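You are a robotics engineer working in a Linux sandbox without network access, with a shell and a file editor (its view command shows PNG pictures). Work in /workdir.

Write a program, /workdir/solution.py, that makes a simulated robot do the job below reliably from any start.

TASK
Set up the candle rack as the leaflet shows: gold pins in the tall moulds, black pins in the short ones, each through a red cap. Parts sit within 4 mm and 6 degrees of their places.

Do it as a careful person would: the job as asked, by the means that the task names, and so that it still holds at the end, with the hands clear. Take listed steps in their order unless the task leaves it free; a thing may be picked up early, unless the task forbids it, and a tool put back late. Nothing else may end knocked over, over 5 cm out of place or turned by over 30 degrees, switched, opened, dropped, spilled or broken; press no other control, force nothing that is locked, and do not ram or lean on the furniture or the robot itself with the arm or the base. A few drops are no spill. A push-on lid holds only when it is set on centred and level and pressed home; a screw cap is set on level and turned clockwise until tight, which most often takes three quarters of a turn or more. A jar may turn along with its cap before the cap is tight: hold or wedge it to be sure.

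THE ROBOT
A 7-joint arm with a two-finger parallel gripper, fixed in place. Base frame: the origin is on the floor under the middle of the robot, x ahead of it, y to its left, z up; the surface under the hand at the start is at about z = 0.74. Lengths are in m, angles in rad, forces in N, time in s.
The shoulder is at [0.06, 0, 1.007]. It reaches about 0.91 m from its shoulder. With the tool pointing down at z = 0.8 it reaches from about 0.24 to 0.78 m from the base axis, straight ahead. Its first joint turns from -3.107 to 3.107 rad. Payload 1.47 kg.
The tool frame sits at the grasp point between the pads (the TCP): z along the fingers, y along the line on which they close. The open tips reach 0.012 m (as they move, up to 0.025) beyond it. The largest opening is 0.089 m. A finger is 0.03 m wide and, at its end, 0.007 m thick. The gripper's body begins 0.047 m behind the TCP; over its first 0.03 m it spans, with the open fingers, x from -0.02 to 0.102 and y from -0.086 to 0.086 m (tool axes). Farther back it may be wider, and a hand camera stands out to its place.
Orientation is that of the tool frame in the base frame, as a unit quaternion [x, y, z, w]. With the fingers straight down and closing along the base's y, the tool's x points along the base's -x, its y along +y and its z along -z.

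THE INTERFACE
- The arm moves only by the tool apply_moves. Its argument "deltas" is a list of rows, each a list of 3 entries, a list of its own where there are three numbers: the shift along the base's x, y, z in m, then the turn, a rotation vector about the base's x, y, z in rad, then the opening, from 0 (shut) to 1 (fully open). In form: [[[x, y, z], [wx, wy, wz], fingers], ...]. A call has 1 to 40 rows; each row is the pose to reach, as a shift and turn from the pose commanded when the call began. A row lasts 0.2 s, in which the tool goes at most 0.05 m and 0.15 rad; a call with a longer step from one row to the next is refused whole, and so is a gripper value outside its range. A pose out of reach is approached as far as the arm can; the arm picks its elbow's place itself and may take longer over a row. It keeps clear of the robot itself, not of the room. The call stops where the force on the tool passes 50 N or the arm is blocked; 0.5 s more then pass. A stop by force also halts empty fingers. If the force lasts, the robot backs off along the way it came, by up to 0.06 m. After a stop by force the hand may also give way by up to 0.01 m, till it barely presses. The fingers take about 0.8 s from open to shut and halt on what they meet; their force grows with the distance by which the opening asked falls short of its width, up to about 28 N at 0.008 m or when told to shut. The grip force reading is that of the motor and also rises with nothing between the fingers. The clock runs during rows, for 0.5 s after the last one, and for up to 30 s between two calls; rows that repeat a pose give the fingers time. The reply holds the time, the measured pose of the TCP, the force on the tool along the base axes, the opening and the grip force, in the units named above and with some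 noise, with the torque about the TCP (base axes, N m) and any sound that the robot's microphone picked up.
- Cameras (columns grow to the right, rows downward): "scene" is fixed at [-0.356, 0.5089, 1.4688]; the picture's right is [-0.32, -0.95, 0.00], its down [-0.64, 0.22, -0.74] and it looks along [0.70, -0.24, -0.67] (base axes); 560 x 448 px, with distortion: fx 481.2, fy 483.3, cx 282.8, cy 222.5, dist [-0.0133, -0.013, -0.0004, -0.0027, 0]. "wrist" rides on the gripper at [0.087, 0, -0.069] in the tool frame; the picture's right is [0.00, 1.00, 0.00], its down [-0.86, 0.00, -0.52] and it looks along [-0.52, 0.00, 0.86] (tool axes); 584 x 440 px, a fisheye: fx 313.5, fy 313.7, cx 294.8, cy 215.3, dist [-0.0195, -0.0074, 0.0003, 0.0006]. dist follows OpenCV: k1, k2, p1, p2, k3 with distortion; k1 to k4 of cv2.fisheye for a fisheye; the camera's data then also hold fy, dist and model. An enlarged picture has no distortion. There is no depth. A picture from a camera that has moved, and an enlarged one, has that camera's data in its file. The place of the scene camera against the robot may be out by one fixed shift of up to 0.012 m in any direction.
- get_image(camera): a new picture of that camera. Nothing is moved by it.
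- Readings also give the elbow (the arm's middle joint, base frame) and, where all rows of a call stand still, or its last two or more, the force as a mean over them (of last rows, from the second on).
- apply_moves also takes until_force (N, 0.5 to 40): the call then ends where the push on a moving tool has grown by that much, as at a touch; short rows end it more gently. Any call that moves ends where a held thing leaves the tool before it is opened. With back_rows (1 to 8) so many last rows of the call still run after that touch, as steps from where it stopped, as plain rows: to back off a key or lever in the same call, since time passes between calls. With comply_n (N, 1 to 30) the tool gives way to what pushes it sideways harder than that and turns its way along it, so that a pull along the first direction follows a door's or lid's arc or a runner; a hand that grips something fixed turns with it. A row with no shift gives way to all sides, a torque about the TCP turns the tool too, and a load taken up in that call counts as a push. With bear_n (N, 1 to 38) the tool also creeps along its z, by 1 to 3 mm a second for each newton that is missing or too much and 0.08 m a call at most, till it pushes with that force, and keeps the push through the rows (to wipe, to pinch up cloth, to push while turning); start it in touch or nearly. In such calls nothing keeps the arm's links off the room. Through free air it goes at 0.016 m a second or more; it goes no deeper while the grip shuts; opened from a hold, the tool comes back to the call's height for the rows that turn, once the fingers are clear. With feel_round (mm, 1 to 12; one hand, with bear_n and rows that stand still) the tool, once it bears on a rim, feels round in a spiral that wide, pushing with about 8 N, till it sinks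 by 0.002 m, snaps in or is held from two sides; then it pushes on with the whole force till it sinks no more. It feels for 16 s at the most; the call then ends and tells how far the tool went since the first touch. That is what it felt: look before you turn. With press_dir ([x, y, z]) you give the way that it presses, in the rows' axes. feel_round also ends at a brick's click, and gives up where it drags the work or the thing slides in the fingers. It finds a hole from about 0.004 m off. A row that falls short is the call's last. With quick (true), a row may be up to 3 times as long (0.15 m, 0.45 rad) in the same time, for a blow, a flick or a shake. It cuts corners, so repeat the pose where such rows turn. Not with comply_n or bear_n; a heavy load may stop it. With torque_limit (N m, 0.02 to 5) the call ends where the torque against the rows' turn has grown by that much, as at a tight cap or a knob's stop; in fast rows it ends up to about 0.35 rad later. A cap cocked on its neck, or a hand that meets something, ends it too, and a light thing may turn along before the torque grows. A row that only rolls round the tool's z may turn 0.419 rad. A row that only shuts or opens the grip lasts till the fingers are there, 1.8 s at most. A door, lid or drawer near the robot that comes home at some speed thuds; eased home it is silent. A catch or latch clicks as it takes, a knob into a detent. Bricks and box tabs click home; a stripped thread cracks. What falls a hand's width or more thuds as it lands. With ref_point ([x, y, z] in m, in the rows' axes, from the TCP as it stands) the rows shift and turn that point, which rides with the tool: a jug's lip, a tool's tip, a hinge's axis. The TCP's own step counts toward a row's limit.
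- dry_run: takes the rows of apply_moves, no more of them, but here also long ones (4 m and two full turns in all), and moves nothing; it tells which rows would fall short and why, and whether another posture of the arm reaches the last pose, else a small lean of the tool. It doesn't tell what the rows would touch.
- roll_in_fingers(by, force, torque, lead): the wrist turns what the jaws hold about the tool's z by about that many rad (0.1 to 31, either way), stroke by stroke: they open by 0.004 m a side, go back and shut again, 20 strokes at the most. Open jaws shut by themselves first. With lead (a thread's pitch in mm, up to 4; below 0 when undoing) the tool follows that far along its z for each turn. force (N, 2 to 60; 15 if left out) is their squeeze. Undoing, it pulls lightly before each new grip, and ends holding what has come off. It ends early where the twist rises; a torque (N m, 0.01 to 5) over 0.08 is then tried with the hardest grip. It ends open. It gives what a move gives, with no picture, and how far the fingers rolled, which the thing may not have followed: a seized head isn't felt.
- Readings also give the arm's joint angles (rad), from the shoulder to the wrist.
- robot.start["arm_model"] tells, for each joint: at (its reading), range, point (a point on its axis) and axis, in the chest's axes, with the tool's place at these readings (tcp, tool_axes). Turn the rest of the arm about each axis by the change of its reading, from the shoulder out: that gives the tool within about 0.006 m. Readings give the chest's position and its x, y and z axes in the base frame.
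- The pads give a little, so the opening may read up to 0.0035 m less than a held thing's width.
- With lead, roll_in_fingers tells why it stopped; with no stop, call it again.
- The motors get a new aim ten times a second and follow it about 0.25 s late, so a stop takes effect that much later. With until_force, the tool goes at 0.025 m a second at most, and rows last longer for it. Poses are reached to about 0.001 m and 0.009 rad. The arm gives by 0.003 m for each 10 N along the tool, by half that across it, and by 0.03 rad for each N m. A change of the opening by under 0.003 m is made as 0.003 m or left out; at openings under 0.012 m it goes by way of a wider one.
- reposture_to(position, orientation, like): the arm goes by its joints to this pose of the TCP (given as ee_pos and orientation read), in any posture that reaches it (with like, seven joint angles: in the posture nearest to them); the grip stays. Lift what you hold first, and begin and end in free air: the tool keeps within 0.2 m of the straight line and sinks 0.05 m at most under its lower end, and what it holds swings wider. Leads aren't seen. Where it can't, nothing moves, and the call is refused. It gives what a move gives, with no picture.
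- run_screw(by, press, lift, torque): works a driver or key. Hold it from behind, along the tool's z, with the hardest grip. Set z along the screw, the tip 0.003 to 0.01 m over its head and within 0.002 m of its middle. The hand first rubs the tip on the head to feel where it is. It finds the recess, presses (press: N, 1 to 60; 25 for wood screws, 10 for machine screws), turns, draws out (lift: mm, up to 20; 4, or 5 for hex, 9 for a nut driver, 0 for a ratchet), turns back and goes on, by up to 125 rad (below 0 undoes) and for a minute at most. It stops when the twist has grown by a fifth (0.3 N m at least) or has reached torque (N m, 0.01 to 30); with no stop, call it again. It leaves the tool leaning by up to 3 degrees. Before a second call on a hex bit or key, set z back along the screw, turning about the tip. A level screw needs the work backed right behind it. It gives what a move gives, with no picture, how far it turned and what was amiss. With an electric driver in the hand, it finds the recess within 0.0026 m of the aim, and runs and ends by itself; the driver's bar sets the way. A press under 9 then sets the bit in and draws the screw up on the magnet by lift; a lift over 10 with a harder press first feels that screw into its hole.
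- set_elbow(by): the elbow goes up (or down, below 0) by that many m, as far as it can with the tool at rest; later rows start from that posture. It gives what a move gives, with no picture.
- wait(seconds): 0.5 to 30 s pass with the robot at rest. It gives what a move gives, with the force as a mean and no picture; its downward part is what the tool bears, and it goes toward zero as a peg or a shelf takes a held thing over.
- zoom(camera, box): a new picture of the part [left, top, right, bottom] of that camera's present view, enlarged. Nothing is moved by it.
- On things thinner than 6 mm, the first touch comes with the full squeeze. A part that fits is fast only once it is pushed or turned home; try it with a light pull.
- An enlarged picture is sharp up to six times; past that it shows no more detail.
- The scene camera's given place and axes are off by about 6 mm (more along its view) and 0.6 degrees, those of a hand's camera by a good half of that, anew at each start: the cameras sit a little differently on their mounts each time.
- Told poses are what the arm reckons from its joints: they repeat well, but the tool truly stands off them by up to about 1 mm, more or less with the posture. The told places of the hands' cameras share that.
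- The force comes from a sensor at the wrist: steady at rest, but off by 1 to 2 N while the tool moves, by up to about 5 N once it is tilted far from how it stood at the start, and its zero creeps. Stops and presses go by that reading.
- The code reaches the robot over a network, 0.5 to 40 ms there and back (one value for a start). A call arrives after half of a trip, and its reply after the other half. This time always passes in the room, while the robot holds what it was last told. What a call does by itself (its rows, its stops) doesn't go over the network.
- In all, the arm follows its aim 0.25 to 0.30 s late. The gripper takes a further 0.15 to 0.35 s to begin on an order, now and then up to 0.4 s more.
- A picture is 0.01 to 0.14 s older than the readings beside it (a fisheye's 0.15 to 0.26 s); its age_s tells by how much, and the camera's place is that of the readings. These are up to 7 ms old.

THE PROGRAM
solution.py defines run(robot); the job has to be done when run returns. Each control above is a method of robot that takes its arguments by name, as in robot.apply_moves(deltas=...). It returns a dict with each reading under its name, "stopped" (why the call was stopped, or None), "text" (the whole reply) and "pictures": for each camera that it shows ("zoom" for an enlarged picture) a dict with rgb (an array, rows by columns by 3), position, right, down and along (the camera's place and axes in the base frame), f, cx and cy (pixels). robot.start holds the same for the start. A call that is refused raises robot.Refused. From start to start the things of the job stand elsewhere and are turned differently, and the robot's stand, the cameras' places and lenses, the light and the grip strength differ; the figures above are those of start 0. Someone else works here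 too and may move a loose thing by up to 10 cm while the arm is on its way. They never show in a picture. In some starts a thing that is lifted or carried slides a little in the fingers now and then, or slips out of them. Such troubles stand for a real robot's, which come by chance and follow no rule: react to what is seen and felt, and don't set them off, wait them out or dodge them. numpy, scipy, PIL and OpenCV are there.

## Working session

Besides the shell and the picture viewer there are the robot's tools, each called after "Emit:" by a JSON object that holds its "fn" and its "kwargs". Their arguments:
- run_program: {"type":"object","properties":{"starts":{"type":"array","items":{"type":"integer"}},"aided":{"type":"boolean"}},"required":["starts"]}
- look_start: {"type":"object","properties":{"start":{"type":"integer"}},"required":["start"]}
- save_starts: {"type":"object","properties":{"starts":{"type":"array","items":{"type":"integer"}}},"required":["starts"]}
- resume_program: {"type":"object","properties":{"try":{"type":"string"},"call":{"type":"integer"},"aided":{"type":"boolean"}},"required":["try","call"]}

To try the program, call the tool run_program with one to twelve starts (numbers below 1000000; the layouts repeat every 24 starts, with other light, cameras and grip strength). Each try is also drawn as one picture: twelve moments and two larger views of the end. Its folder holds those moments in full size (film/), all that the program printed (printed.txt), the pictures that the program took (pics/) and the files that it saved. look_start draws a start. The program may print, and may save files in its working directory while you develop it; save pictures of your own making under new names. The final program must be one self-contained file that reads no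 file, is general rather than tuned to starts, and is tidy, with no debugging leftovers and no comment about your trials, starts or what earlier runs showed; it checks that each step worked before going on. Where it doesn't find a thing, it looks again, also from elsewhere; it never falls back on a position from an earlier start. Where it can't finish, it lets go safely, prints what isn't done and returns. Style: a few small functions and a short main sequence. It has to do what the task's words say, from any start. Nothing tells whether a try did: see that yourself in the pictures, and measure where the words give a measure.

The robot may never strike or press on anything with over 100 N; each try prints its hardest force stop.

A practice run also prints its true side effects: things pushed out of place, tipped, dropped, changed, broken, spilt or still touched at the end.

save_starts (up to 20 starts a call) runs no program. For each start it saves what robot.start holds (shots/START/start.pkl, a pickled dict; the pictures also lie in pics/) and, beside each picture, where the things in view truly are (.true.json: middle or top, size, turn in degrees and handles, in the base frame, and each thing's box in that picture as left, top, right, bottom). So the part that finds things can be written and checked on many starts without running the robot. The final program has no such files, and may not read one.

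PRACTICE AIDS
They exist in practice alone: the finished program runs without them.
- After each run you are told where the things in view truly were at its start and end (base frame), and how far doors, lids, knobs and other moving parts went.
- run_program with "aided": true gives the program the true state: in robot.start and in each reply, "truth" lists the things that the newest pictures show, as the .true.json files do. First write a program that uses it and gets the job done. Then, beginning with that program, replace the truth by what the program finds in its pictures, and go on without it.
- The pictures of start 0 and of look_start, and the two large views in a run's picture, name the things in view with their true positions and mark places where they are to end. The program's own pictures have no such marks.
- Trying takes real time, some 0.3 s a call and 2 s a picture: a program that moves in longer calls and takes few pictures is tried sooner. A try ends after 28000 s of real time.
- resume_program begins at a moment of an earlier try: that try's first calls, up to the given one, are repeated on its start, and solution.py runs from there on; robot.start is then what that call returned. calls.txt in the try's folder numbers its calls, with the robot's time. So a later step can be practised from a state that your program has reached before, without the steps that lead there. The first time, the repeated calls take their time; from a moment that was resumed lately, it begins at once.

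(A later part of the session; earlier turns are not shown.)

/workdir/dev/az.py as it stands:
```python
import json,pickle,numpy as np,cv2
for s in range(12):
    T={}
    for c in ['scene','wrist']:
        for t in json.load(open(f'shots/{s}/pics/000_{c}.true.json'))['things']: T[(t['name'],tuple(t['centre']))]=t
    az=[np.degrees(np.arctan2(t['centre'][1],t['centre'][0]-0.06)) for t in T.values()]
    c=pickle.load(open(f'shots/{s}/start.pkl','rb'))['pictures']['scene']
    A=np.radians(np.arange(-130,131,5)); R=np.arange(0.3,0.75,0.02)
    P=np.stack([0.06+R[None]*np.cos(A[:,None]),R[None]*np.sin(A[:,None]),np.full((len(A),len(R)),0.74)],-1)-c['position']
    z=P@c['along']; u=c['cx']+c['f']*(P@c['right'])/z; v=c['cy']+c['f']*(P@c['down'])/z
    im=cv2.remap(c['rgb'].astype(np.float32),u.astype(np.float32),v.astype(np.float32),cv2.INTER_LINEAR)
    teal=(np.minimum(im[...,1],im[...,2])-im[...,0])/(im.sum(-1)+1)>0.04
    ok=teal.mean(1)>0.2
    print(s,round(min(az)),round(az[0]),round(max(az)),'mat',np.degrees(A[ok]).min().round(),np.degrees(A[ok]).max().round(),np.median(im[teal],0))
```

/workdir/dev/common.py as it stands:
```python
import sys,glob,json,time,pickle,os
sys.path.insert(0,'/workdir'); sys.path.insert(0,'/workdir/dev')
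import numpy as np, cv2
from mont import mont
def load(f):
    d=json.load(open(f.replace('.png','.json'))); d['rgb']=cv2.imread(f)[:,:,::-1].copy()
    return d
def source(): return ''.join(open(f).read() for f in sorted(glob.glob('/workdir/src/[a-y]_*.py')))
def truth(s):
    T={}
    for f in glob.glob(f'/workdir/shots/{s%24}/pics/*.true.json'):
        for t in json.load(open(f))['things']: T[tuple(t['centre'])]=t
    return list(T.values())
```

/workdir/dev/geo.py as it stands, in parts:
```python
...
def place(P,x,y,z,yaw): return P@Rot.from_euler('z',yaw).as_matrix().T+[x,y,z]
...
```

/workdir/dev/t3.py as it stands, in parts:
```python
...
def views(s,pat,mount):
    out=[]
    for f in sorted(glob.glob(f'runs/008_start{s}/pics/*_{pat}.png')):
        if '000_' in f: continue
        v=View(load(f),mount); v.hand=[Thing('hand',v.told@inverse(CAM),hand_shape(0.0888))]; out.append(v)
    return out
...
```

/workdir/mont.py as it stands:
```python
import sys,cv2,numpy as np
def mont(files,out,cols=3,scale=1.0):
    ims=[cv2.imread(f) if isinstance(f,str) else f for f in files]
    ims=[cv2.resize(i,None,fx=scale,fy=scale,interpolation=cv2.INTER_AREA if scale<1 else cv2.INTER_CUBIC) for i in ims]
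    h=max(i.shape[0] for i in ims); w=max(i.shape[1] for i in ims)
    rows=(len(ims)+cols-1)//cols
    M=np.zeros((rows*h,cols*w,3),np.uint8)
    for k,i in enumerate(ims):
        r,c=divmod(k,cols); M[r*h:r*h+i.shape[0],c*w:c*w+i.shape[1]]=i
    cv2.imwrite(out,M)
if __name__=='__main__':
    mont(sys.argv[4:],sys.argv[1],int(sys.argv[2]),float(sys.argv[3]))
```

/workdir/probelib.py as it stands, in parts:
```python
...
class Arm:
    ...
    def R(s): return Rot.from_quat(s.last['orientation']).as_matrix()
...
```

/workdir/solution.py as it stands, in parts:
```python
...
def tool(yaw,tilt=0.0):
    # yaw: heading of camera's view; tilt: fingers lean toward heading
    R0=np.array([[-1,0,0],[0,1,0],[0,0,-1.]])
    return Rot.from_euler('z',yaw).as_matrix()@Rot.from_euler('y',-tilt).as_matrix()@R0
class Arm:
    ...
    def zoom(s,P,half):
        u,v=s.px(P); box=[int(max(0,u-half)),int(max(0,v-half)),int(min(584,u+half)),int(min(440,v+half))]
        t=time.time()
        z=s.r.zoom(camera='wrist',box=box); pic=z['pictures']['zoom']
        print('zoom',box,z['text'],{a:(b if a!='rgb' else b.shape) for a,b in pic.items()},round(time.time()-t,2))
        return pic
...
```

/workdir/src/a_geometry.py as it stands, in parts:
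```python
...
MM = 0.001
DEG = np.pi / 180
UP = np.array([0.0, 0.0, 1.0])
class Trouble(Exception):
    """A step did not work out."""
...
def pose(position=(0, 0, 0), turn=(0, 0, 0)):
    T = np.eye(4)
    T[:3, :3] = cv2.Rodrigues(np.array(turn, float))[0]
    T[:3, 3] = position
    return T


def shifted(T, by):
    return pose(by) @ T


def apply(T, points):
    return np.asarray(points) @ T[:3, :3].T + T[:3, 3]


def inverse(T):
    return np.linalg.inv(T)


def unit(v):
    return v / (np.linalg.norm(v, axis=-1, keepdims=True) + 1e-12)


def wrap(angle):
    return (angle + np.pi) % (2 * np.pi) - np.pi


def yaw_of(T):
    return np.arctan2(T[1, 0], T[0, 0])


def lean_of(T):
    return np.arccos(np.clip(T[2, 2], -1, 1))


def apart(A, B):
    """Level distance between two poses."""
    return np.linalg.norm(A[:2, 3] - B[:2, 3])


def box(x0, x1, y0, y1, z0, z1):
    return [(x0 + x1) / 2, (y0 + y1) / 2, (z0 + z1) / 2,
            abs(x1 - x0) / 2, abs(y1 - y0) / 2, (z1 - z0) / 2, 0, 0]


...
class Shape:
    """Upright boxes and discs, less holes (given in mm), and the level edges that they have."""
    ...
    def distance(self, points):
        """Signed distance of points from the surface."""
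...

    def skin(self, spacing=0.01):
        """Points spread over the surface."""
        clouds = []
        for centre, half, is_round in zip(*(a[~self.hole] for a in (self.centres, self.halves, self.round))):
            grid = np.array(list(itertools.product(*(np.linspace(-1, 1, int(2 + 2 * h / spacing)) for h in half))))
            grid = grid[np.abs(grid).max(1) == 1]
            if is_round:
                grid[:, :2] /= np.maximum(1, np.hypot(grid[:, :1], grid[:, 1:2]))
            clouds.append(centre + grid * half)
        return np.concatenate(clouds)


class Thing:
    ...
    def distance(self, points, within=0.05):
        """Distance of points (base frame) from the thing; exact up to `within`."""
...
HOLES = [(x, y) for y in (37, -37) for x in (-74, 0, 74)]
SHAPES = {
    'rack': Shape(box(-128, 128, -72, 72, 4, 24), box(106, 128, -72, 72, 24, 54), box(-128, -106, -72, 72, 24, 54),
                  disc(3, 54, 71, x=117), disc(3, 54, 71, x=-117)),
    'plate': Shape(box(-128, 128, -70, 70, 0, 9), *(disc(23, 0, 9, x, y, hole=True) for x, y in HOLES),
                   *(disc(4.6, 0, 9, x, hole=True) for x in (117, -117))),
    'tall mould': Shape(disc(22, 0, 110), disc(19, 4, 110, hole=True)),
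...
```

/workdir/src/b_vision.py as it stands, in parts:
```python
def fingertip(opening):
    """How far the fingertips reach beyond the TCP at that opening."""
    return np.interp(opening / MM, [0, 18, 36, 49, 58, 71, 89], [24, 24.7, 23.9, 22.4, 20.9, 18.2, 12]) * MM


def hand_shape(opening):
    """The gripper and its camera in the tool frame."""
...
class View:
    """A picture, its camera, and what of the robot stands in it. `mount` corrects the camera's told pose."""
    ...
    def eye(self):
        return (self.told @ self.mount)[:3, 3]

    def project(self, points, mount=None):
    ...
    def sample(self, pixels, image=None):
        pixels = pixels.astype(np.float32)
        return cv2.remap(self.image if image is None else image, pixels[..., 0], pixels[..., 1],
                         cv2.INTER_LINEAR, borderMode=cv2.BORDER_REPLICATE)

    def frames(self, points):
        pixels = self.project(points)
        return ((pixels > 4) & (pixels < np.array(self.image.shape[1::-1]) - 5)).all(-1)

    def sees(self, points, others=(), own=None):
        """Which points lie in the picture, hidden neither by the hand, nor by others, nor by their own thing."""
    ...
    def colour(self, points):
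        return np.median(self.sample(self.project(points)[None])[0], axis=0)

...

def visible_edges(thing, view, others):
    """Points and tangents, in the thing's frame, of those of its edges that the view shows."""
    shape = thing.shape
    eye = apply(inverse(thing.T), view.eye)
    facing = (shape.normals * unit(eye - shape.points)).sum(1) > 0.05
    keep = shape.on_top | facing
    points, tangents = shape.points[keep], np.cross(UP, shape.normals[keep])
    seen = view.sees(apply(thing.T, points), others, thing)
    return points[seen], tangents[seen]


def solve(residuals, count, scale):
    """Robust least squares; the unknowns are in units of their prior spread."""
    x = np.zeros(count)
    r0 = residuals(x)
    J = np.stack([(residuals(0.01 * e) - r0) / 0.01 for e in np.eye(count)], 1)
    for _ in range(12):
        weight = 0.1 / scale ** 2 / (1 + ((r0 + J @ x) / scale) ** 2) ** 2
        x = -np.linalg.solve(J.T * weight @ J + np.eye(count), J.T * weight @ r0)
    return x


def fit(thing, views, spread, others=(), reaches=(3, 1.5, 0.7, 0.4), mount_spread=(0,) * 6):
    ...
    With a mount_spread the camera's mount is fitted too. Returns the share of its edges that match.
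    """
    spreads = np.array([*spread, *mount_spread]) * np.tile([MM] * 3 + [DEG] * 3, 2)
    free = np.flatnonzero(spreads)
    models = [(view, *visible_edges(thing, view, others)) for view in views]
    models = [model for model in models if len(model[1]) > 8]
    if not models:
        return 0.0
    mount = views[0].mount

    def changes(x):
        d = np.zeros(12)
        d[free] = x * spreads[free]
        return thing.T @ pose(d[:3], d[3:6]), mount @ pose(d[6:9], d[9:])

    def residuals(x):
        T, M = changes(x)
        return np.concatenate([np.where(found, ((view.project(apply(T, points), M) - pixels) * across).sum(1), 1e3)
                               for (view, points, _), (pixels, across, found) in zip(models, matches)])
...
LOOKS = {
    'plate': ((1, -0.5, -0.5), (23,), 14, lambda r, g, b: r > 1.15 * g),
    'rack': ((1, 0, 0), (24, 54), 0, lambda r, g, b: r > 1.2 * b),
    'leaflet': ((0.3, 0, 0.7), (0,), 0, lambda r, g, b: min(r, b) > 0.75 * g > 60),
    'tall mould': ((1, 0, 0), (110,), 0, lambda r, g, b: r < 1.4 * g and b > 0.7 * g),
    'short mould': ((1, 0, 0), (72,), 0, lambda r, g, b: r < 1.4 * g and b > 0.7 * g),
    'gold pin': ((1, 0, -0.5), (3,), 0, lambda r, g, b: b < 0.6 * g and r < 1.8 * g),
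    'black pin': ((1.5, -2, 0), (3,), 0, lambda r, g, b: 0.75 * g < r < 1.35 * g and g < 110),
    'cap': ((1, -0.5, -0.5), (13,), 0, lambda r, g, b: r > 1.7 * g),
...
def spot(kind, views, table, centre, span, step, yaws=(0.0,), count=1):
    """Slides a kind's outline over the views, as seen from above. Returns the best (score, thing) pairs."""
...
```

```bash
cd /workdir && sed -i "s/lambda r, g, b: 0.75 \* g < r < 1.35 \* g and g < 110)/lambda r, g, b: 0.75 * g < r < 1.35 * g and 0.75 * g < b < 110)/" src/b_vision.py && cat > dev/t5.py <<'E'
from t3 import *
cal=pickle.load(open('dev/cal.pkl','rb'))
PARTS=['tall mould','short mould','gold pin','black pin','cap']
for s in range(12):
    mount,PT=cal[s]; W=views(s,'wrist',mount); table=PT[2,3]-0.014; t=time.time(); T=truth(s)
    print(s,end=' '); rr=[]
    for k in PARTS:
        C=[]
        for v in W:
            for sc,th in spot(k,[v],table,v.eye[:2],0.39,0.0015,count=7):
                sh=th.shape; m=sh.on_top&(abs(sh.points[:,2]-LOOKS[k][1][0]*MM)<1e-4)&((sh.points*sh.normals).sum(1)>0.01)
                col=v.colour(apply(th.T,(sh.points-sh.normals*(1.5 if 'mould' in k else 3.5)*MM)[m]))
                if sc>0.35 and LOOKS[k][3](*col): C.append((sc,th,v))
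        C.sort(key=lambda c:-c[0]); K=[]
        for c in C:
            if all(apart(c[1].T,d[1].T)>0.02 for d in K): K.append(c)
        n=6 if k=='cap' else 3
        print(k[:7],[int(c[0]*100) for c in K[n-1:n+2]],end=' | ')
        rr+=[(round(np.hypot(c[1].T[0,3]-0.06,c[1].T[1,3]),3),k) for c in K[:n]]
    rr.sort(); print(round(time.time()-t,1),[(float(a),b[:5]) for a,b in rr if a>0.71 or a<0.26])
E
python3 dev/t5.py
```

```text
0 tall mo [88, 35] | short m [92] | gold pi [95] | black p [89, 44] | cap [91] | 1.7 [(0.714, 'gold '), (0.734, 'black')]
1 tall mo [92, 39] | short m [90] | gold pi [97] | black p [86, 49] | cap [90] | 1.7 [(0.758, 'black')]
2 tall mo [93, 37, 36] | short m [87] | gold pi [94] | black p [87, 69] | cap [90] | 1.6 [(0.712, 'tall '), (0.713, 'black'), (0.743, 'cap'), (0.755, 'gold '), (0.804, 'gold ')]
3 tall mo [94, 36] | short m [94] | gold pi [96] | black p [89] | cap [92] | 1.6 []
4 tall mo [92, 38, 35] | short m [92, 35] | gold pi [96] | black p [86] | cap [91] | 1.6 [(0.717, 'gold ')]
5 tall mo [91, 42, 41] | short m [38, 37, 35] | gold pi [97] | black p [72, 61] | cap [89] | 1.6 [(0.249, 'short'), (0.713, 'black'), (0.74, 'gold '), (0.78, 'cap'), (0.834, 'black')]
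6 tall mo [92] | short m [92, 35] | gold pi [96] | black p [88, 44] | cap [89] | 1.7 []
7 tall mo [89, 36] | short m [92] | gold pi [96] | black p [85, 62, 60] | cap [90] | 1.7 []
8 tall mo [91, 38, 36] | short m [88] | gold pi [95] | black p [88, 53] | cap [91] | 1.7 [(0.716, 'gold '), (0.768, 'black')]
9 tall mo [96, 42, 40] | short m [84, 37] | gold pi [96] | black p [85] | cap [87] | 1.7 []
10 tall mo [87, 44, 43] | short m [72] | gold pi [95] | black p [85, 62, 53] | cap [90] | 1.7 [(0.778, 'black'), (0.794, 'cap')]
11 tall mo [91, 39, 35] | short m [89, 36] | gold pi [96] | black p [87] | cap [90] | 1.7 []
```

```bash
cd /workdir && python3 dev/az.py | cut -c1-60; python3 - <<'E'
import pickle,numpy as np
from scipy.spatial.transform import Rotation as R
for s in range(0,12,2):
    d=pickle.load(open(f'shots/{s}/start.pkl','rb')); c=d['pictures']['wrist']; M=R.from_quat(d['orientation']).as_matrix()
    print(s,d['ee_pos'],d['chest position'],np.round(M.T@(np.array(c['position'])-d['ee_pos']),4),np.round(M.T@c['along'],3),d['joint angles'])
print(d['arm_model']); print([k for k in d])
E
```

```text
0 -12 33 84 mat -20.0 100.0 [68.751465 97.05713  94.228516]
1 -5 32 92 mat -20.0 100.0 [65.45117 94.47949 94.375  ]
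2 3 39 88 mat -10.0 100.0 [ 69.34375  100.61719   99.828125]
3 -54 3 69 mat -65.0 75.0 [66.43555  89.515625 87.99805 ]
4 -37 5 62 mat -60.0 60.0 [58.023438 82.06592  80.87793 ]
5 -64 -24 39 mat -75.0 50.0 [60.234375 85.91211  84.68555 ]
6 -50 2 52 mat -70.0 65.0 [70.09473 93.53125 91.0625 ]
7 -57 1 44 mat -70.0 60.0 [56.34668  79.828125 79.78418 ]
8 -11 33 99 mat -15.0 105.0 [57.23828 85.08887 81.86719]
9 -72 -19 65 mat -75.0 60.0 [46.6875   71.63281  74.052734]
10 -11 36 95 mat -20.0 95.0 [ 75.71973 106.8125  104.28125]
11 -5 39 97 mat -20.0 110.0 [55.67578  82.229004 80.86719 ]
0 [0.3427, 0.1386, 1.0105] [-0.0001, 0.0001, 1.0071] [ 0.0866  0.0006 -0.0684] [-0.517  0.     0.856] [1.033, -0.635, -0.457, 2.417, -0.274, 1.319, -2.416]
2 [0.3308, 0.3648, 1.0806] [0.0001, -0.0002, 1.0069] [ 0.087  -0.0004 -0.0683] [-0.518 -0.002  0.855] [0.913, -0.084, 0.019, 1.808, 0.002, 1.417, -2.211]
4 [0.3762, -0.1093, 1.0763] [-0.0, 0.0001, 1.007] [ 0.0869  0.0003 -0.0686] [-0.517  0.001  0.856] [-1.614, -0.883, 0.799, 2.142, 0.592, 1.682, 2.18]
6 [0.4226, -0.1884, 1.0305] [0.0, -0.0001, 1.0068] [ 0.0863 -0.0001 -0.0685] [-0.516 -0.001  0.857] [-0.77, -0.244, 0.26, 2.105, 0.065, 1.272, 2.606]
8 [0.1892, 0.3863, 1.0835] [-0.0002, 0.0002, 1.0071] [ 0.0864  0.     -0.0683] [-0.517  0.001  0.856] [1.241, -0.239, 0.007, 1.958, 0.0, 1.426, -1.892]
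10 [0.4415, 0.0783, 1.0015] [0.0, 0.0, 1.0068] [ 0.087   0.0003 -0.0686] [-0.517 -0.001  0.856] [1.543, -0.731, -1.047, 2.196, -0.627, 1.407, -2.391]
{'at': [1.54235, -0.73147, -1.04702, 2.19545, -0.62588, 1.40674, -2.39145], 'range': [[-3.05433, 3.05433], [-2.02458, 2.05949], [-3.05433, 3.05433], [-0.05236, 3.15905], [-3.05433, 3.05433], [-1.65806, 3.10669], [-3.05433, 3.05433]], 'point': [[0.06, 0.0, 0.0], [0.06, 0.0, 0.0], [0.0544, -0.1956, 0.2181], [0.1004, -0.1774, 0.2356], [0.3862, 0.0266, 0.2413], [0.3862, 0.0266, 0.2413], [0.4417, 0.0784, 0.1442]], 'axis': [[0.0, 0.0, 1.0], [-0.9996, 0.0285, 0.0], [-0.019, -0.6677, 0.7442], [-0.4816, 0.6584, 0.5784], [0.7218, 0.6723, -0.1643], [-0.6815, 0.7318, 0.0007], [-0.0012, -0.0001, -1.0]], 'slides': [False, False, False, False, False, False, False], 'tcp': [0.4415, 0.0784, -0.0056], 'tool_axes': [[-1.0, 0.0004, 0.0012], [0.0004, 1.0, -0.0001], [-0.0012, -0.0001, -1.0]]}
['stopped', 'text', 't', 'ee_pos', 'orientation', 'force', 'wrist_torque', 'width', 'finger_force', 'joint angles', 'elbow', 'chest position', 'chest axes', 'pictures', 'arm_model']
```

```bash
cd /workdir && python3 - <<'E'
s=open('src/b_vision.py').read()
a=s.index('def visible_edges'); b=s.index('def solve')
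s=s[:a]+'''def visible_edges(thing, view, others):
    """Points and tangents, in the thing's frame, of those of its edges and flanks that the view shows."""
    shape = thing.shape
    eye = apply(inverse(thing.T), view.eye)
    keep = shape.on_top | ((shape.normals * unit(eye - shape.points)).sum(1) > 0.05)
    points, tangents = shape.points[keep], np.cross(UP, shape.normals[keep])
    for k in np.flatnonzero(shape.round & ~shape.hole & (shape.halves[:, 2] > 0.02)):
        (radius, _, half), level = shape.halves[k], (eye - shape.centres[k]) * [1, 1, 0]
        angle = np.arccos(min(1, radius / np.linalg.norm(level)))
        flanks = [shape.centres[k] + radius * apply(pose(turn=side * angle * UP), unit(level)) + z * UP
                  for side in (1, -1) for z in np.arange(2 * MM - half, half - 4 * MM, 4 * MM)]
        points, tangents = np.vstack([points, flanks]), np.vstack([tangents, [UP] * len(flanks)])
    seen = view.sees(apply(thing.T, points), others, thing)
    return points[seen], tangents[seen]


'''+s[b:]
s=s.replace("""    mount = views[0].mount

""","""    mount, top = views[0].mount, thing.shape.high[2] * UP

""")
s=s.replace("return thing.T @ pose(d[:3], d[3:6]), mount","return thing.T @ pose(top + d[:3], d[3:6]) @ pose(-top), mount")
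s+='''

def spot_parts(views, table, known):
    """The moulds, pins and caps that stand on the table in these views, apart from the known things."""
    candidates = [(score, part, view) for kind in COUNTS for view in views
                  for score, part in spot(kind, [view], table, view.eye, 0.39, 1.5 * MM, count=COUNTS[kind] + 3)
                  if score > 0.6]
    parts = []
    for score, part, view in sorted(candidates, key=lambda c: -c[0]):
        (_, (height,), _, colour_fits), shape = LOOKS[part.kind], part.shape
        rim = shape.on_top & (np.hypot(*shape.points.T[:2]) > shape.high[0] - 0.1 * MM)
        inset = 1.5 * MM if 'mould' in part.kind else 3.5 * MM
        face = apply(part.T, shape.points[rim] - inset * shape.normals[rim])
        if (all(apart(part.T, other.T) > 0.03 for other in parts) and colour_fits(*view.colour(face))
                and view.sees(face, known + parts).mean() > 0.6
                and all(other.distance(face).min() > 0 for other in known)):
            fit(part, [view], (2, 2, 0, 0, 0, 0), known + parts, reaches=(1.5, 1))
            part.score = score
            parts.append(part)
    return parts
'''
s=s.replace("(_, (height,), _, colour_fits), shape = LOOKS[part.kind], part.shape","colour_fits, shape = LOOKS[part.kind][3], part.shape")
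open('src/b_vision.py','w').write(s)
s=open('src/a_geometry.py').read()
s=s.replace("""    'leaflet':""","""    'battens': Shape(box(-50, 50, -64, 64, -14, 0)),
    'leaflet':""")
s=s.replace("SHAPES = {","COUNTS = {'tall mould': 3, 'short mould': 3, 'gold pin': 3, 'black pin': 3, 'cap': 6}\nSHAPES = {")
s=s.replace("def skin(self, spacing=0.01)","def skin(self, spacing=7 * MM)")
open('src/a_geometry.py','w').write(s)
E
cat > src/c_arm.py <<'E'


# ---------------------------------------------------------------- the arm

SHOULDER = np.array([0.06, 0.0, 1.007])
FULL_OPENING = 0.0888
FINGERS_DOWN = np.diag([1.0, -1.0, -1.0, 1.0])
MOST_TWIST = 140 * DEG


def bearing(position):
    return np.arctan2(*(position - SHOULDER)[1::-1])


def radius_of(position):
    return np.hypot(*(position - SHOULDER)[:2])


def around(angle, radius, z):
    return np.array([SHOULDER[0] + radius * np.cos(angle), SHOULDER[1] + radius * np.sin(angle), z])


def hand_pose(position, twist=0.0, lean=0.0):
    """With no twist the camera is on the side away from the robot; with a lean the fingers point to that side."""
    return pose(position, (bearing(position) + twist) * UP) @ pose(turn=(0, -lean, 0)) @ FINGERS_DOWN


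def twist_of(T):
    return wrap(yaw_of(T) - bearing(T[:3, 3]))


def reachable(T):
    """Whether the wrist, 0.247 m behind the TCP and 0.076 m off its axis, is within the bent arm's span."""
    span = SHOULDER - apply(T, (0, 0, -0.247))
    return np.hypot(span @ T[:3, 2], np.linalg.norm(np.cross(span, T[:3, 2])) - 0.076) < 0.637


def drawn_in(T):
    """The pose, moved toward the robot till it is in reach."""
    while not reachable(T):
        T = shifted(T, 2 * MM * unit((SHOULDER - T[:3, 3]) * [1, 1, 0]))
    return T


def sweep(A, B, step=0.03):
    """Poses from A to B, round the shoulder, that start and end gently."""
    def polar(T):
        rest = pose(turn=-yaw_of(T) * UP) @ T @ FINGERS_DOWN
        return np.array([bearing(T[:3, 3]), radius_of(T[:3, 3]), T[2, 3], twist_of(T), *cv2.Rodrigues(rest[:3, :3])[0][:, 0]])

    a, b = polar(A), polar(B)
    d = b - a
    length = np.linalg.norm([d[0] * max(a[1], b[1]), d[1], d[2]])
    turn = max(abs(d[0] + d[3]), abs(d[3])) + np.linalg.norm(d[4:])
    count = int(np.ceil(np.pi / 2 * max(length / step, turn / 0.13)))
    way = [a + d * (1 - np.cos(np.pi * k / count)) / 2 for k in range(1, count + 1)]
    return [drawn_in(pose(around(*c[:3]), (c[0] + c[3]) * UP) @ pose(turn=c[4:]) @ FINGERS_DOWN) for c in way]


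def clearance(poses, skin, things):
    """The least distance between the things and a skin (tool frame) at these poses of the tool."""
    points = np.concatenate([apply(T, skin) for T in poses])
    return min(thing.distance(points, 0.03).min() for thing in things) if things else 0.03


class Arm:
    """The robot, and what it holds: `held` lies at `grip` in the tool frame."""

    def __init__(self, robot):
        self.robot, self.mount = robot, np.eye(4)
        self.held, self.grip, self.opening = None, None, FULL_OPENING
        self.note(robot.start)
        self.camera = inverse(self.T) @ View(robot.start['pictures']['wrist'], self.mount).told
        self.lens = robot.start['pictures']['wrist']

    def note(self, reply):
        self.T, self.width = pose(reply['ee_pos']), reply['width']
        self.T[:3, :3] = Rotation.from_quat(reply['orientation']).as_matrix()
        if self.held:
            self.held.T = self.T @ self.grip

    def follow(self, poses, **options):
        """Moves through the poses. Returns whether the asked force stopped the move."""
        for first in range(0, len(poses), 38):
            rows = [[(T[:3, 3] - self.T[:3, 3]).tolist(), cv2.Rodrigues(T[:3, :3] @ self.T[:3, :3].T)[0][:, 0].tolist(),
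                     self.opening / FULL_OPENING] for T in poses[first:first + 38]]
            reply = self.robot.apply_moves(deltas=rows + rows[-1:] * 2, **options)
            self.note(reply)
            stop = reply['stopped'] or ''
            if 'left the tool' in stop:
                kind, self.held = self.held.kind if self.held else 'part', None
                raise Trouble(f'the {kind} slipped out of the fingers')
            if 'as was asked' in stop:
                return True
            if stop:
                raise Trouble(stop)
        return False

    def open(self, opening):
        self.opening, self.held = min(opening, FULL_OPENING), None
        self.follow([self.T])

    def shut(self):
        self.opening = 0.0
        self.follow([self.T] * 3)

    def skin(self):
        points = hand_shape(max(self.width, 0)).skin()
        return np.vstack([points, apply(self.grip, self.held.shape.skin())]) if self.held else points

    def travel(self, goal, things, floor):
        """Goes up till the hand and its load are above `floor` and clear of the things, across, and down to the goal."""
        skin = self.skin()
        lowest = min((skin @ T[2, :3]).min() for T in (self.T, goal))
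        for height in max(self.T[2, 3], goal[2, 3], floor - lowest) + np.arange(0, 0.2, 0.025):
            up, over = (shifted(T, (height - T[2, 3]) * UP) for T in (self.T, goal))
            across = sweep(up, over)
            if clearance(across + [drawn_in(over)], skin, things) > 0.015:
                break
        else:
            raise Trouble('there is no free way for the hand')
        self.follow(sweep(self.T, up, 0.02) + across + sweep(over, goal, 0.025))
        if np.linalg.norm(self.T[:3, 3] - drawn_in(goal)[:3, 3]) > 0.01:
            raise Trouble('the arm fell short of its aim')

    def bring(self, goal, point=(0, 0, 0), tolerance=0.25 * MM):
        """Goes straight to the goal and corrects till that point of the tool frame is there."""
        self.follow(sweep(self.T, goal, 0.015))
        for _ in range(5):
            error = apply(goal, point) - apply(self.T, point)
            if np.linalg.norm(error * [1, 1, 0.3]) < tolerance:
                break
            self.follow([shifted(self.T, error)])

    def lower(self, depth, force):
        """Goes down by that depth, slowly at both ends. Returns whether a touch stopped it."""
        slow = np.arange(1, 10) * MM
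        depths = np.linspace(0, depth, int(depth / MM) + 2)[1:] if depth < 0.03 else \
            [*slow, *np.linspace(0.01, depth - 0.01, 19), *(depth - slow[-2::-1]), depth]
        return self.follow([shifted(self.T, -d * UP) for d in depths], until_force=force)

    def rise(self, height):
        self.follow(sweep(self.T, shifted(self.T, height * UP), 0.015))

    def look(self, *things):
        """A view from the wrist: the whole picture, or an enlarged one of these things."""
        hand = [Thing('hand', self.T, hand_shape(max(self.width, 0)))]
        if not things:
            return View(self.robot.get_image(camera='wrist')['pictures']['wrist'], self.mount, hand)
        wide = View(self.lens, self.mount)
        wide.told = self.T @ self.camera
        pixels = np.concatenate([wide.project(apply(thing.T, thing.shape.points)) for thing in things])
        size = np.array(wide.image.shape[1::-1])
        half = np.clip(np.ptp(pixels, axis=0).max() / 2 + 22, 48, 200)
        middle = np.clip((pixels.min(0) + pixels.max(0)) / 2, half, size - half)
        frame = [int(v) for v in (*(middle - half), *(middle + half))]
        return View(self.robot.zoom(camera='wrist', box=frame)['pictures']['zoom'], self.mount, hand)
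E
cat > src/d_bench.py <<'E'


# ---------------------------------------------------------------- what stands where

class Bench:
    """What is known of the table: `fixed` things, the `built` rack with all that is in it, and `loose` parts."""

    def __init__(self, arm):
        self.arm, self.table = arm, 0.74
        self.fixed, self.built, self.loose = [], [], []
        self.sector = self.mat_sector(View(arm.robot.start['pictures']['scene'], np.eye(4)))

    def others(self, *but):
        return [t for t in self.fixed + self.built + self.loose if t not in but and t is not self.arm.held]

    def travel(self, goal):
        self.arm.travel(goal, self.others(), self.table + 0.15)

    def mat_sector(self, view):
        """The bearings between which the scene camera shows the teal mat."""
        angles = np.arange(-130, 131, 5) * DEG
        points = np.array([[around(a, r, self.table) for r in np.arange(0.3, 0.75, 0.02)] for a in angles])
        r, g, b = np.moveaxis(view.sample(view.project(points)), -1, 0)
        on_mat = angles[((np.minimum(g, b) - r > 0.04 * (r + g + b)) & view.frames(points)).mean(1) > 0.2]
        return (on_mat.min(), on_mat.max()) if len(on_mat) > 8 else (-90 * DEG, 90 * DEG)

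    def overview(self, attempt=0):
        """Views from all along the mat; later attempts look from other places."""
        first, last = self.sector
        angles = np.linspace(first + 0.1, last - 0.1, 5 + attempt % 3)
        if bearing(self.arm.T[:3, 3]) > angles.mean():
            angles = angles[::-1]
        views = []
        for angle in angles:
            radius, lean = [(0.5, 22), (0.36, 20), (0.56, 32)][attempt % 3]
            self.travel(hand_pose(around(angle, radius, self.table + 0.34), 0, lean * DEG))
            views.append(self.arm.look())
        return views

    def find(self, kind, views, yaws):
        centre = around(np.mean(self.sector), 0.45, 0)
        (score, thing), = spot(kind, views, self.table, centre, 0.65, 4 * MM, yaws)
        return thing

    def calibrate(self):
        """Fits the wrist camera's mount and the table's height on the plate, seen from all sides."""
        for attempt in range(3):
            views = self.overview(attempt)
            plate = self.find('plate', views, np.arange(0, 180, 3) * DEG)
            close = []
            for twist, lean in [(0, 25), (60, 0), (120, 0), (0, 0), (-60, 0), (-120, 0)]:
                T = hand_pose(plate.T[:3, 3], twist * DEG, lean * DEG)
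                self.travel(T @ pose(-apply(self.arm.camera, (0, 0, 0.31))))
                close.append(self.arm.look(plate))
            self.arm.mount[:] = np.eye(4)
            fit(plate, close + views, (10, 10, 10, 0, 0, 3), reaches=(15, 12, 10, 8, 6, 4, 3, 1.5, 0.7, 0.4),
                mount_spread=(5, 5, 8, 1, 1, 1))
            if fit(plate, close + views, (1, 1, 1, 0, 0, 1), reaches=(0.7, 0.4), mount_spread=(1,) * 6) > 0.6:
                self.table = plate.T[2, 3] - LOOKS['plate'][2] * MM
                self.loose, self.fixed = [plate], [Thing('battens', plate.T)]
                return views
        raise Trouble('the plate was not found')

    def find_rack(self, views):
        """Finds the rack, with its y pointing away from the robot, and the leaflet behind it."""
        for attempt in range(1, 4):
            rack = self.find('rack', views, np.arange(0, 180, 3) * DEG)
            if fit(rack, views, (5, 5, 0, 0, 0, 2), reaches=(6, 3, 2, 1)) > 0.4:
                away = bearing(rack.T[:3, 3]) - np.pi / 2
                if np.cos(yaw_of(rack.T) - away) < 0:
                    rack.T = rack.T @ pose(turn=np.pi * UP)
                self.built = [rack]
                self.fixed.append(self.find('leaflet', views, away + np.arange(-70, 70, 1.5) * DEG))
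                return
            views = self.overview(attempt)
        raise Trouble('the rack was not found')

    def find_parts(self, views=None):
        """Finds all loose parts anew, looking from more places while one is missing."""
        known = [t for t in self.others() if t not in self.loose or t.kind == 'plate']
        wanted = {kind: count - sum(t.kind == kind for t in self.built) for kind, count in COUNTS.items()}
        views = views or self.overview()
        for attempt in range(1, 4):
            parts = spot_parts(views, self.table, known)
            found = [[p for p in parts if p.kind == kind][:count] for kind, count in wanted.items()]
            self.loose = [t for t in self.loose if t.kind == 'plate'] + sum(found, [])
            if sum(map(len, found)) == sum(wanted.values()) or attempt == 3:
                return
            views = views + self.overview(attempt)

    def notice(self, view):
        """Takes note of parts that stand where none was known."""
        for part in spot_parts([view], self.table, self.others()):
            if part.score > 0.75 and all(apart(part.T, t.T) > 0.02 for t in self.loose):
                self.loose.append(part)

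    def shift_rack(self, change, but):
        for thing in self.built:
            if thing is not but:
                thing.T = change @ thing.T

    def free_spot(self, part):
        """A place for the part on the table, well in reach and clear of all else."""
        things = self.others(part)
        hull = cv2.convexHull(np.float32([t.T[:2, 3] for t in things + [part] if t.kind != 'leaflet'] + self.stood))
        spots = np.array([p for a in np.arange(*self.sector, 2 * DEG) for r in np.arange(0.32, 0.66, 0.02)
                          for p in [around(a, r, self.table)] if cv2.pointPolygonTest(hull, tuple(p[:2]), False) >= 0])
        room = np.min([t.distance(spots + 3 * MM * UP, 0.1) for t in things], axis=0)
        return spots[np.argmax(room - 0.05 * np.linalg.norm(spots - part.T[:3, 3], axis=1))]
E
cat > src/e_job.py <<'E'


# ---------------------------------------------------------------- picking and placing

# For each kind, in mm: its width between the fingers, the room left beside it when they are open, how far the
# fingertips reach below its top, how far above its seat it may first meet something, and how far above that it is eyed.
HANDLING = {
    'plate': (37, 10, 16, 17, 45),
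    'tall mould': (44, 7, 32, 39, 15),
    'short mould': (44, 7, 28, 39, 15),
    'gold pin': (4, 13, 19, 106, 12),
    'black pin': (4, 13, 19, 68, 12),
    'cap': (52, 7, 10.5, 32, 45),
}
HANDLING = {kind: np.array(sizes) * MM for kind, sizes in HANDLING.items()}


def grip_for(kind, lean):
    """Where a part lies in the tool frame when the leaning fingers hold it by its top."""
    width, _, bite, _, _ = HANDLING[kind]
    across = 0.015 * np.sin(lean)
    edge = SHAPES[kind].high[2] - bite + (0.015 - across) * np.sin(lean)
    return inverse(pose(edge * UP, (0, -lean, 0)) @ FINGERS_DOWN @ pose((across, 0, -fingertip(width))))


def best_hold(bench, part, place, grip, lift):
    """The turn of the part at that place which leaves the open hand the most room, and that room (None if none does)."""
    width, gap = HANDLING[part.kind][:2]
    skin = np.vstack([hand_shape(width + 2 * gap).skin(), hand_shape(width).skin()])
    things = [t for t in bench.others(part) if apart(t.T, place) > (0.01 if t.kind in COUNTS else -1)]
    if part.kind == 'plate':
        things = [t for t in things if t.kind != 'battens']
        yaws = yaw_of(place) + np.array([0, np.pi])
    else:
        yaws = bearing(place[:3, 3]) + np.arange(-135, 136, 15) * DEG
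    options = []
    for yaw in yaws:
        turned = pose(place[:3, 3], yaw * UP)
        T = turned @ inverse(grip)
        if abs(twist_of(T)) < MOST_TWIST and reachable(T) and reachable(shifted(T, lift * UP)):
            room = clearance([T], skin, things)
            options.append((min(room, 0.015) - 3 * MM * abs(twist_of(T)), room, turned))
    _, room, turned = max(options, key=lambda option: option[0], default=(0, -1, None))
    return turned if room > 2 * MM else None


def plan(bench, part, seat):
    """How to hold the part: (grip, its turned pose, whether it can go straight to its seat held like that)."""
    _, _, bite, entry, gap = HANDLING[part.kind]
    for lean in (0,) if part.kind == 'plate' else (0, 8, 15, 24, 32, 40, 48):
        grip = grip_for(part.kind, lean * DEG)
        turned = best_hold(bench, part, part.T, grip, bite + 0.02)
        if turned is not None and (lean > 15 or best_hold(bench, part, seat, grip, entry + gap) is not None):
            return grip, turned, lean <= 15
    raise Trouble(f'the hand has no room at the {part.kind}')


def pick(bench, part, seat):
    """Looks at the part, takes it and lifts it. Returns whether it can go straight to its seat."""
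    arm, (width, gap, bite, _, _) = bench.arm, HANDLING[part.kind]
    grip, turned, direct = plan(bench, part, seat)
    T = turned @ inverse(grip)
    arm.open(width + 2 * gap)
    bench.travel(shifted(T, max(bite + 0.02, bench.table + 0.185 - T[2, 3]) * UP))
    bench.notice(arm.look())
    grip, turned, direct = plan(bench, part, seat)
    part.T, T = turned, turned @ inverse(grip)
    bench.travel(shifted(T, (bite + 0.02) * UP))
    spread = (3, 3, 0.5, 0, 0, 1 if part.kind == 'plate' else 0)
    if fit(part, [arm.look(part)], spread, bench.others(part)) < 0.5:
        bench.loose.remove(part)
        raise Trouble(f'the {part.kind} is not where it was')
    T = part.T @ inverse(grip)
    arm.bring(shifted(T, (bite + 4 * MM) * UP), tolerance=0.8 * MM)
    if arm.lower(arm.T[2, 3] - T[2, 3], 4):
        raise Trouble(f'a finger met something at the {part.kind}')
    arm.shut()
    if not width - 4.5 * MM < arm.width < width + 3 * MM:
        raise Trouble(f'the fingers did not get the {part.kind}')
    arm.held, arm.grip = part, inverse(arm.T) @ part.T
    arm.grip[1, 3] = 0
    bench.loose.remove(part)
    return direct


def measure_grip(arm, views):
    """Finds how the part really lies in the fingers."""
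    part, grip = arm.held, arm.grip
    spread = (2, 1, 2, 0.5, 1.5, 1 if part.kind == 'plate' else 0)
    share = fit(part, views, spread)
    if share < 0.4:
        raise Trouble(f'the {part.kind} is not seen in the fingers')
    arm.grip = inverse(arm.T) @ part.T


def let_go(bench, things):
    arm, part = bench.arm, bench.arm.held
    _, gap, bite, _, _ = HANDLING[part.kind]
    arm.open(arm.width + 1.6 * gap)
    things.append(part)
    arm.rise(bite + 0.035)
    return part


def set_down(bench):
    """Stands the held part on a free spot of the table."""
    arm, part = bench.arm, bench.arm.held
    turned = best_hold(bench, part, pose(bench.free_spot(part)), arm.grip, 0.02)
    if turned is None:
        raise Trouble(f'there is no free spot for the {part.kind}')
    bench.travel(shifted(turned, 0.02 * UP) @ inverse(arm.grip))
    arm.lower(0.025, 3)
    let_go(bench, bench.loose)


def insert(bench, seat_on, base):
    """Lowers the held part into its seat, which lies at `seat_on` in the frame of `base`."""
    arm, part = bench.arm, bench.arm.held
    _, _, _, entry, gap = HANDLING[part.kind]
    turned = best_hold(bench, part, base.T @ seat_on, arm.grip, entry + gap)
    if turned is None:
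        raise Trouble(f'the hand has no room to seat the {part.kind}')
    seat_on = inverse(base.T) @ turned
    bench.travel(shifted(turned, (entry + gap) * UP) @ inverse(arm.grip))
    for attempt, aside in enumerate(SEARCH):
        if attempt % 4 == 0:
            if attempt:
                arm.bring(shifted(base.T @ seat_on, (entry + gap) * UP) @ inverse(arm.grip), tolerance=3 * MM)
            views = [arm.look()]
            if part.kind != 'plate':
                views.append(arm.look(part, base) if base.kind != 'plate' else arm.look(part))
            measure_grip(arm, views[-1:])
            spread = (2, 2, 0.5, 0, 0, 0 if base.kind in COUNTS else 0.7)
            before = base.T
            if fit(base, views, spread, bench.others(base) + [part]) < 0.35:
                raise Trouble(f'the {base.kind} is not where it was')
            if base.kind not in COUNTS:
                bench.shift_rack(base.T @ inverse(before), base)
        seat = base.T @ seat_on @ pose((*aside, 0))
        arm.bring(shifted(seat, (entry + 2.5 * MM) * UP) @ inverse(arm.grip), arm.grip[:3, 3])
        arm.lower(part.T[2, 3] - seat[2, 3] + 4 * MM, 5 if part.kind == 'plate' else 3)
        if part.T[2, 3] - seat[2, 3] < 3.5 * MM:
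            part.T = base.T @ seat_on
            return let_go(bench, bench.built)
        arm.rise(max(0, seat[2, 3] + entry + 2.5 * MM - part.T[2, 3]))
    raise Trouble(f'the {part.kind} does not go in')


SEARCH = np.array([(0, 0), (1, 0), (-1, 0), (0, 1), (0, 0), (0, -1), (2, 0), (-2, 0)]) * MM


def install(bench, kind, base, seat_on):
    """Puts one part of that kind into its seat and checks that it sits there."""
    arm = bench.arm
    for attempt in range(6):
        try:
            parts = [t for t in bench.loose if t.kind == kind]
            if not parts:
                raise Trouble(f'no {kind} was found')
            part = min(parts, key=lambda t: radius_of(t.T[:3, 3]))
            if not pick(bench, part, base.T @ seat_on):
                set_down(bench)
                continue
            insert(bench, seat_on, base)
            spread = (1.5, 1.5, 1.5, 0, 0, 0.5 if kind == 'plate' else 0)
            fit(part, [arm.look(part)], spread, bench.others(part))
            return part
        except Trouble as trouble:
            print(f'{trouble}; looking again')
            if arm.held:
                set_down(bench)
            else:
                arm.open(arm.width + 0.012)
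            bench.find_parts()
    raise Trouble(f'a {kind} could not be put in')


def run(robot):
    arm = Arm(robot)
    bench = Bench(arm)
    try:
        start = hand_pose(around(bearing(arm.T[:3, 3]), 0.4, bench.table + 0.36))
        arm.note(robot.reposture_to(position=start[:3, 3].tolist(), orientation=Rotation.from_matrix(start[:3, :3]).as_quat().tolist(),
                                    like=[bearing(start[:3, 3]), -0.4, 0, 2.0, 0, 1.4, 0]))
        arm.shut()
        views = bench.calibrate()
        bench.find_rack(views)
        bench.find_parts(views)
        bench.stood = [t.T[:2, 3] for t in bench.loose]
        plate = install(bench, 'plate', bench.built[0], pose(54 * MM * UP))
        moulds = [install(bench, 'tall mould' if y > 0 else 'short mould', plate, plate_seat(bench, plate, x, y)) for x, y in HOLES]
        for mould in moulds:
            install(bench, 'gold pin' if mould.kind == 'tall mould' else 'black pin', mould, pose(4 * MM * UP))
        for mould in moulds:
            install(bench, 'cap', mould, pose((mould.shape.high[2] - 9 * MM) * UP))
        arm.rise(0.1)
    except (Trouble, robot.Refused) as trouble:
        print('Not done:', trouble)


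def plate_seat(bench, plate, x, y):
    side = np.sign(plate.T[:3, 1] @ bench.built[0].T[:3, 1])
    return pose(np.array([side * x, side * y, -30]) * MM)
E
cat > src/z_debug.py <<'E'


# ================================================================ DEVELOPMENT ONLY
import pickle as _pickle, sys as _sys, time as _time, traceback as _tb
_LOG, _CALLS, _DRAW = [], [], []
_print = print
def _r(a, n=1): return np.round(np.asarray(a, float), n).tolist()
def log(*a): _LOG.append(f'[{len(_CALLS)}] ' + ' '.join(str(x) for x in a))
def print(*a): log('PRINT', *a); _print(f'[{len(_CALLS)}]', *a)
class _Rec:
    def __init__(s, robot): s._r = robot; s.start = robot.start; s.Refused = robot.Refused
    def __getattr__(s, name):
        def call(**kw):
            rep = getattr(s._r, name)(**kw)
            lean = dict(rep)
            if 'pictures' in rep: lean['pictures'] = {c: {k: v for k, v in p.items() if k != 'rgb'} for c, p in rep['pictures'].items()}
            _CALLS.append((name, kw, lean))
            if rep.get('stopped') and 'as was asked' not in rep['stopped']: log('STOP', rep['stopped'], rep.get('ee_pos'))
            if 'ound' in rep.get('text', '') and name == 'apply_moves' and 'sound' in rep: log('SOUND', rep['sound'])
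            return rep
        return call
_fit = fit
def fit(thing, views, spread, others=(), **kw):
    T0 = thing.T.copy(); q = _fit(thing, views, spread, others, **kw); D = inverse(T0) @ thing.T
    who = _sys._getframe(1).f_code.co_name
    if who != 'spot_parts':
        log(' fit', who, thing.kind, 'q%.2f' % q, 'd', _r(D[:3, 3] / MM), _r(cv2.Rodrigues(D[:3, :3])[0].ravel() / DEG), 'at', _r(thing.T[:3, 3] / MM))
        if _DRAW: _DRAW[0](len(_CALLS), who, thing, views, others, q)
    return q
_lower = Arm.lower
def _lw(self, depth, force):
    T0 = self.T.copy(); hit = _lower(self, depth, force); c = _CALLS[-1][2]
    pt = self.grip[:3, 3] if self.held else np.zeros(3)
    log(' lower', _r(depth / MM), 'hit' if hit else 'free', 'moved', _r((apply(self.T, pt) - apply(T0, pt)) / MM), 'F', c['force'], 'w', c['width'])
    return hit
Arm.lower = _lw
_bring = Arm.bring
def _br(self, goal, point=(0, 0, 0), **kw):
    n = len(_CALLS); _bring(self, goal, point, **kw)
    log(' bring', len(_CALLS) - n, 'calls err', _r((apply(goal, point) - apply(self.T, point)) / MM, 2), _r(cv2.Rodrigues(goal[:3, :3] @ self.T[:3, :3].T)[0].ravel() / DEG))
Arm.bring = _br
_shut = Arm.shut
def _sh(self): _shut(self); log(' shut w', self.width, 'F', _CALLS[-1][2]['force'])
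Arm.shut = _sh
_pick = pick
def pick(bench, part, seat):
    log('PICK', part.kind, _r(part.T[:3, 3] / MM, 0), 'r', _r(radius_of(part.T[:3, 3]), 3), 't', _CALLS[-1][2].get('t'))
    r = _pick(bench, part, seat); log(' held twist', _r(twist_of(bench.arm.T) / DEG, 0), 'lean', _r(180 - lean_of(bench.arm.T) / DEG, 0), r); return r
_run = run
def run(robot):
    t = _time.time()
    try: _run(_Rec(robot))
    except Exception: log(_tb.format_exc()); _print(_tb.format_exc()[-700:])
    _print('calls', len(_CALLS), 'real', round(_time.time() - t))
    if not _DRAW:
        open('log.txt', 'w').write('\n'.join(_LOG) + '\n')
        st = dict(robot.start); st['pictures'] = {c: {k: v for k, v in p.items() if k != 'rgb'} for c, p in st['pictures'].items()}
        _pickle.dump((st, _CALLS), open('calls.pkl', 'wb'))
E
cat > mk.sh <<'E'
#!/bin/sh
cd /workdir; if [ "$1" = final ]; then cat src/[a-y]_*.py > solution.py; else cat src/[a-z]_*.py > solution.py; fi; python3 -c "import ast;ast.parse(open('/workdir/solution.py').read())"; wc -l solution.py
E
chmod +x mk.sh; ./mk.sh; head -5 runs/008_start0/calls.txt
```

```text
885 solution.py
1 3.5 s reposture_to
2 4.9 s apply_moves
3 4.9 s get_image
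4 7.5 s apply_moves
5 7.5 s get_image
```

Emit:
{"fn": "run_program", "kwargs": {"starts": [3]}}

```text
start 3: the program ran to its end; ended at 583 s after 266 calls; force stops 0; side effects: none; picture: runs/009_start3/film.png
truly, at the start (base frame, m): candle rack middle [0.471, 0.018, 0.775], turned -99.0 degrees; hole plate middle [0.279, 0.072, 0.758], turned -85.0 degrees; tall candle mould middle [0.636, 0.29, 0.795], turned -172.0 degrees; long wick pin middle [0.463, -0.213, 0.805], turned 51.0 degrees; centring cap middle [0.282, 0.46, 0.746], turned 168.0 degrees; tall candle mould middle [0.535, 0.343, 0.795], turned 157.0 degrees; long wick pin middle [0.359, -0.259, 0.805], turned 143.0 degrees; centring cap middle [0.498, 0.248, 0.746], turned -94.0 degrees; tall candle mould middle [0.463, 0.469, 0.795], turned 112.0 degrees; long wick pin middle [0.555, -0.289, 0.805], turned 151.0 degrees; centring cap middle [0.37, 0.529, 0.746], turned -138.0 degrees; short candle mould middle [0.3, 0.357, 0.776], turned 148.0 degrees; short wick pin middle [0.583, -0.368, 0.786], turned -66.0 degrees; centring cap middle [0.254, -0.269, 0.746], turned -146.0 degrees; short candle mould middle [0.271, 0.538, 0.776], turned 25.0 degrees; short wick pin middle [0.275, -0.146, 0.786], turned -168.0 degrees
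truly, at the end (base frame, m): candle rack middle [0.471, 0.018, 0.775], turned -99.0 degrees; hole plate middle [0.325, 0.267, 0.785], turned 21.0 degrees; tall candle mould middle [0.636, 0.29, 0.795], turned -172.0 degrees; centring cap middle [0.284, 0.487, 0.746], turned 165.0 degrees; tall candle mould middle [0.535, 0.343, 0.795], turned 157.0 degrees; long wick pin middle [0.359, -0.259, 0.805], turned 143.0 degrees; centring cap middle [0.498, 0.248, 0.746], turned -94.0 degrees; tall candle mould middle [0.463, 0.469, 0.795], turned 112.0 degrees; long wick pin middle [0.555, -0.289, 0.805], turned 151.0 degrees; centring cap middle [0.37, 0.529, 0.746], turned -138.0 degrees; short candle mould middle [0.196, 0.382, 0.762], turned -159.0 degrees; short wick pin middle [0.583, -0.368, 0.786], turned -66.0 degrees; centring cap middle [0.254, -0.269, 0.746], turned -146.0 degrees; short candle mould middle [0.271, 0.538, 0.776], turned 25.0 degrees; short wick pin middle [0.275, -0.146, 0.786], turned -168.0 degrees; centring cap middle [0.353, -0.399, 0.746], turned 66.0 degrees
[47] the rack is not where it was; looking again
[94] the plate is not where it was; looking again
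[132] no plate was found; looking again
[169] no plate was found; looking again
[206] no plate was found; looking again
[243] no plate was found; looking again
[266] Not done: a plate could not be put in
calls 266 real 423
```

```bash
cd /workdir && head -32 runs/009_start3/log.txt | cut -c1-170; ls runs/009_start3/pics | grep png | head -30 | tr '\n' ' '; python3 mont.py m.png 3 1 runs/009_start3/pics/0{3,4}[0-9]_*.png
```

```text
[2]  shut w 0.0 F [0.1, 0.5, 0.2]
[25]  fit calibrate plate q0.68 d [-4.1, 4.2, -0.5] [0.0, 0.0, -0.6] at [278.5, 72.7, 753.5]
[25]  fit calibrate plate q0.68 d [0.0, 0.0, -0.0] [0.0, 0.0, -0.0] at [278.5, 72.7, 753.5]
[25]  fit find_rack rack q0.72 d [1.0, -0.5, 0.0] [0.0, 0.0, -0.0] at [471.0, 18.2, 739.5]
[37] PICK plate [279.0, 73.0, 753.0] r 0.23 t None
[42]  fit pick plate q0.88 d [0.1, -0.4, -0.1] [0.0, 0.0, -0.0] at [278.9, 72.8, 753.4]
[43]  bring 1 calls err [0.38, 0.31, -0.05] [0.1, -0.1, -0.0]
[44]  lower 20.0 free moved [0.3, 0.2, -20.0] F [-0.1, 0.1, 0.2] w 0.0572
[45]  shut w 0.0376 F [-0.1, 0.1, 0.2]
[45]  held twist 77.0 lean 0.0 True
[47]  fit measure_grip plate q0.74 d [0.5, 0.1, 0.2] [0.3, -0.0, 0.0] at [471.2, 18.7, 855.4]
[47]  fit insert rack q0.31 d [-1.0, -0.6, -0.8] [0.0, 0.0, -0.0] at [470.6, 19.3, 738.7]
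[47] PRINT the rack is not where it was; looking again
[49]  lower 25.0 hit moved [0.2, 0.0, -0.3] F [-0.2, -0.7, 1.1] w 0.0416
[88] PICK plate [281.0, 238.0, 764.0] r 0.325 t None
[94]  fit pick plate q0.12 d [-1.0, 0.5, -0.1] [0.0, 0.0, 0.5] at [280.1, 238.4, 764.0]
[94] PRINT the plate is not where it was; looking again
[132] PRINT no plate was found; looking again
[169] PRINT no plate was found; looking again
[206] PRINT no plate was found; looking again
[243] PRINT no plate was found; looking again
[266] PRINT Not done: a plate could not be put in
000_scene.png 000_wrist.png 005_wrist.png 008_wrist.png 010_wrist.png 013_wrist.png 015_wrist.png 019_zoom.png 022_zoom.png 024_zoom.png 027_zoom.png 029_zoom.png 032_zoom.png 035_wrist.png 037_wrist.png 040_wrist.png 042_wrist.png 045_wrist.png 047_wrist.png 052_wrist.png 054_zoom.png 061_wrist.png 070_wrist.png 073_wrist.png 075_wrist.png 078_wrist.png 080_wrist.png 083_wrist.png 085_wrist.png 087_wrist.png 
```

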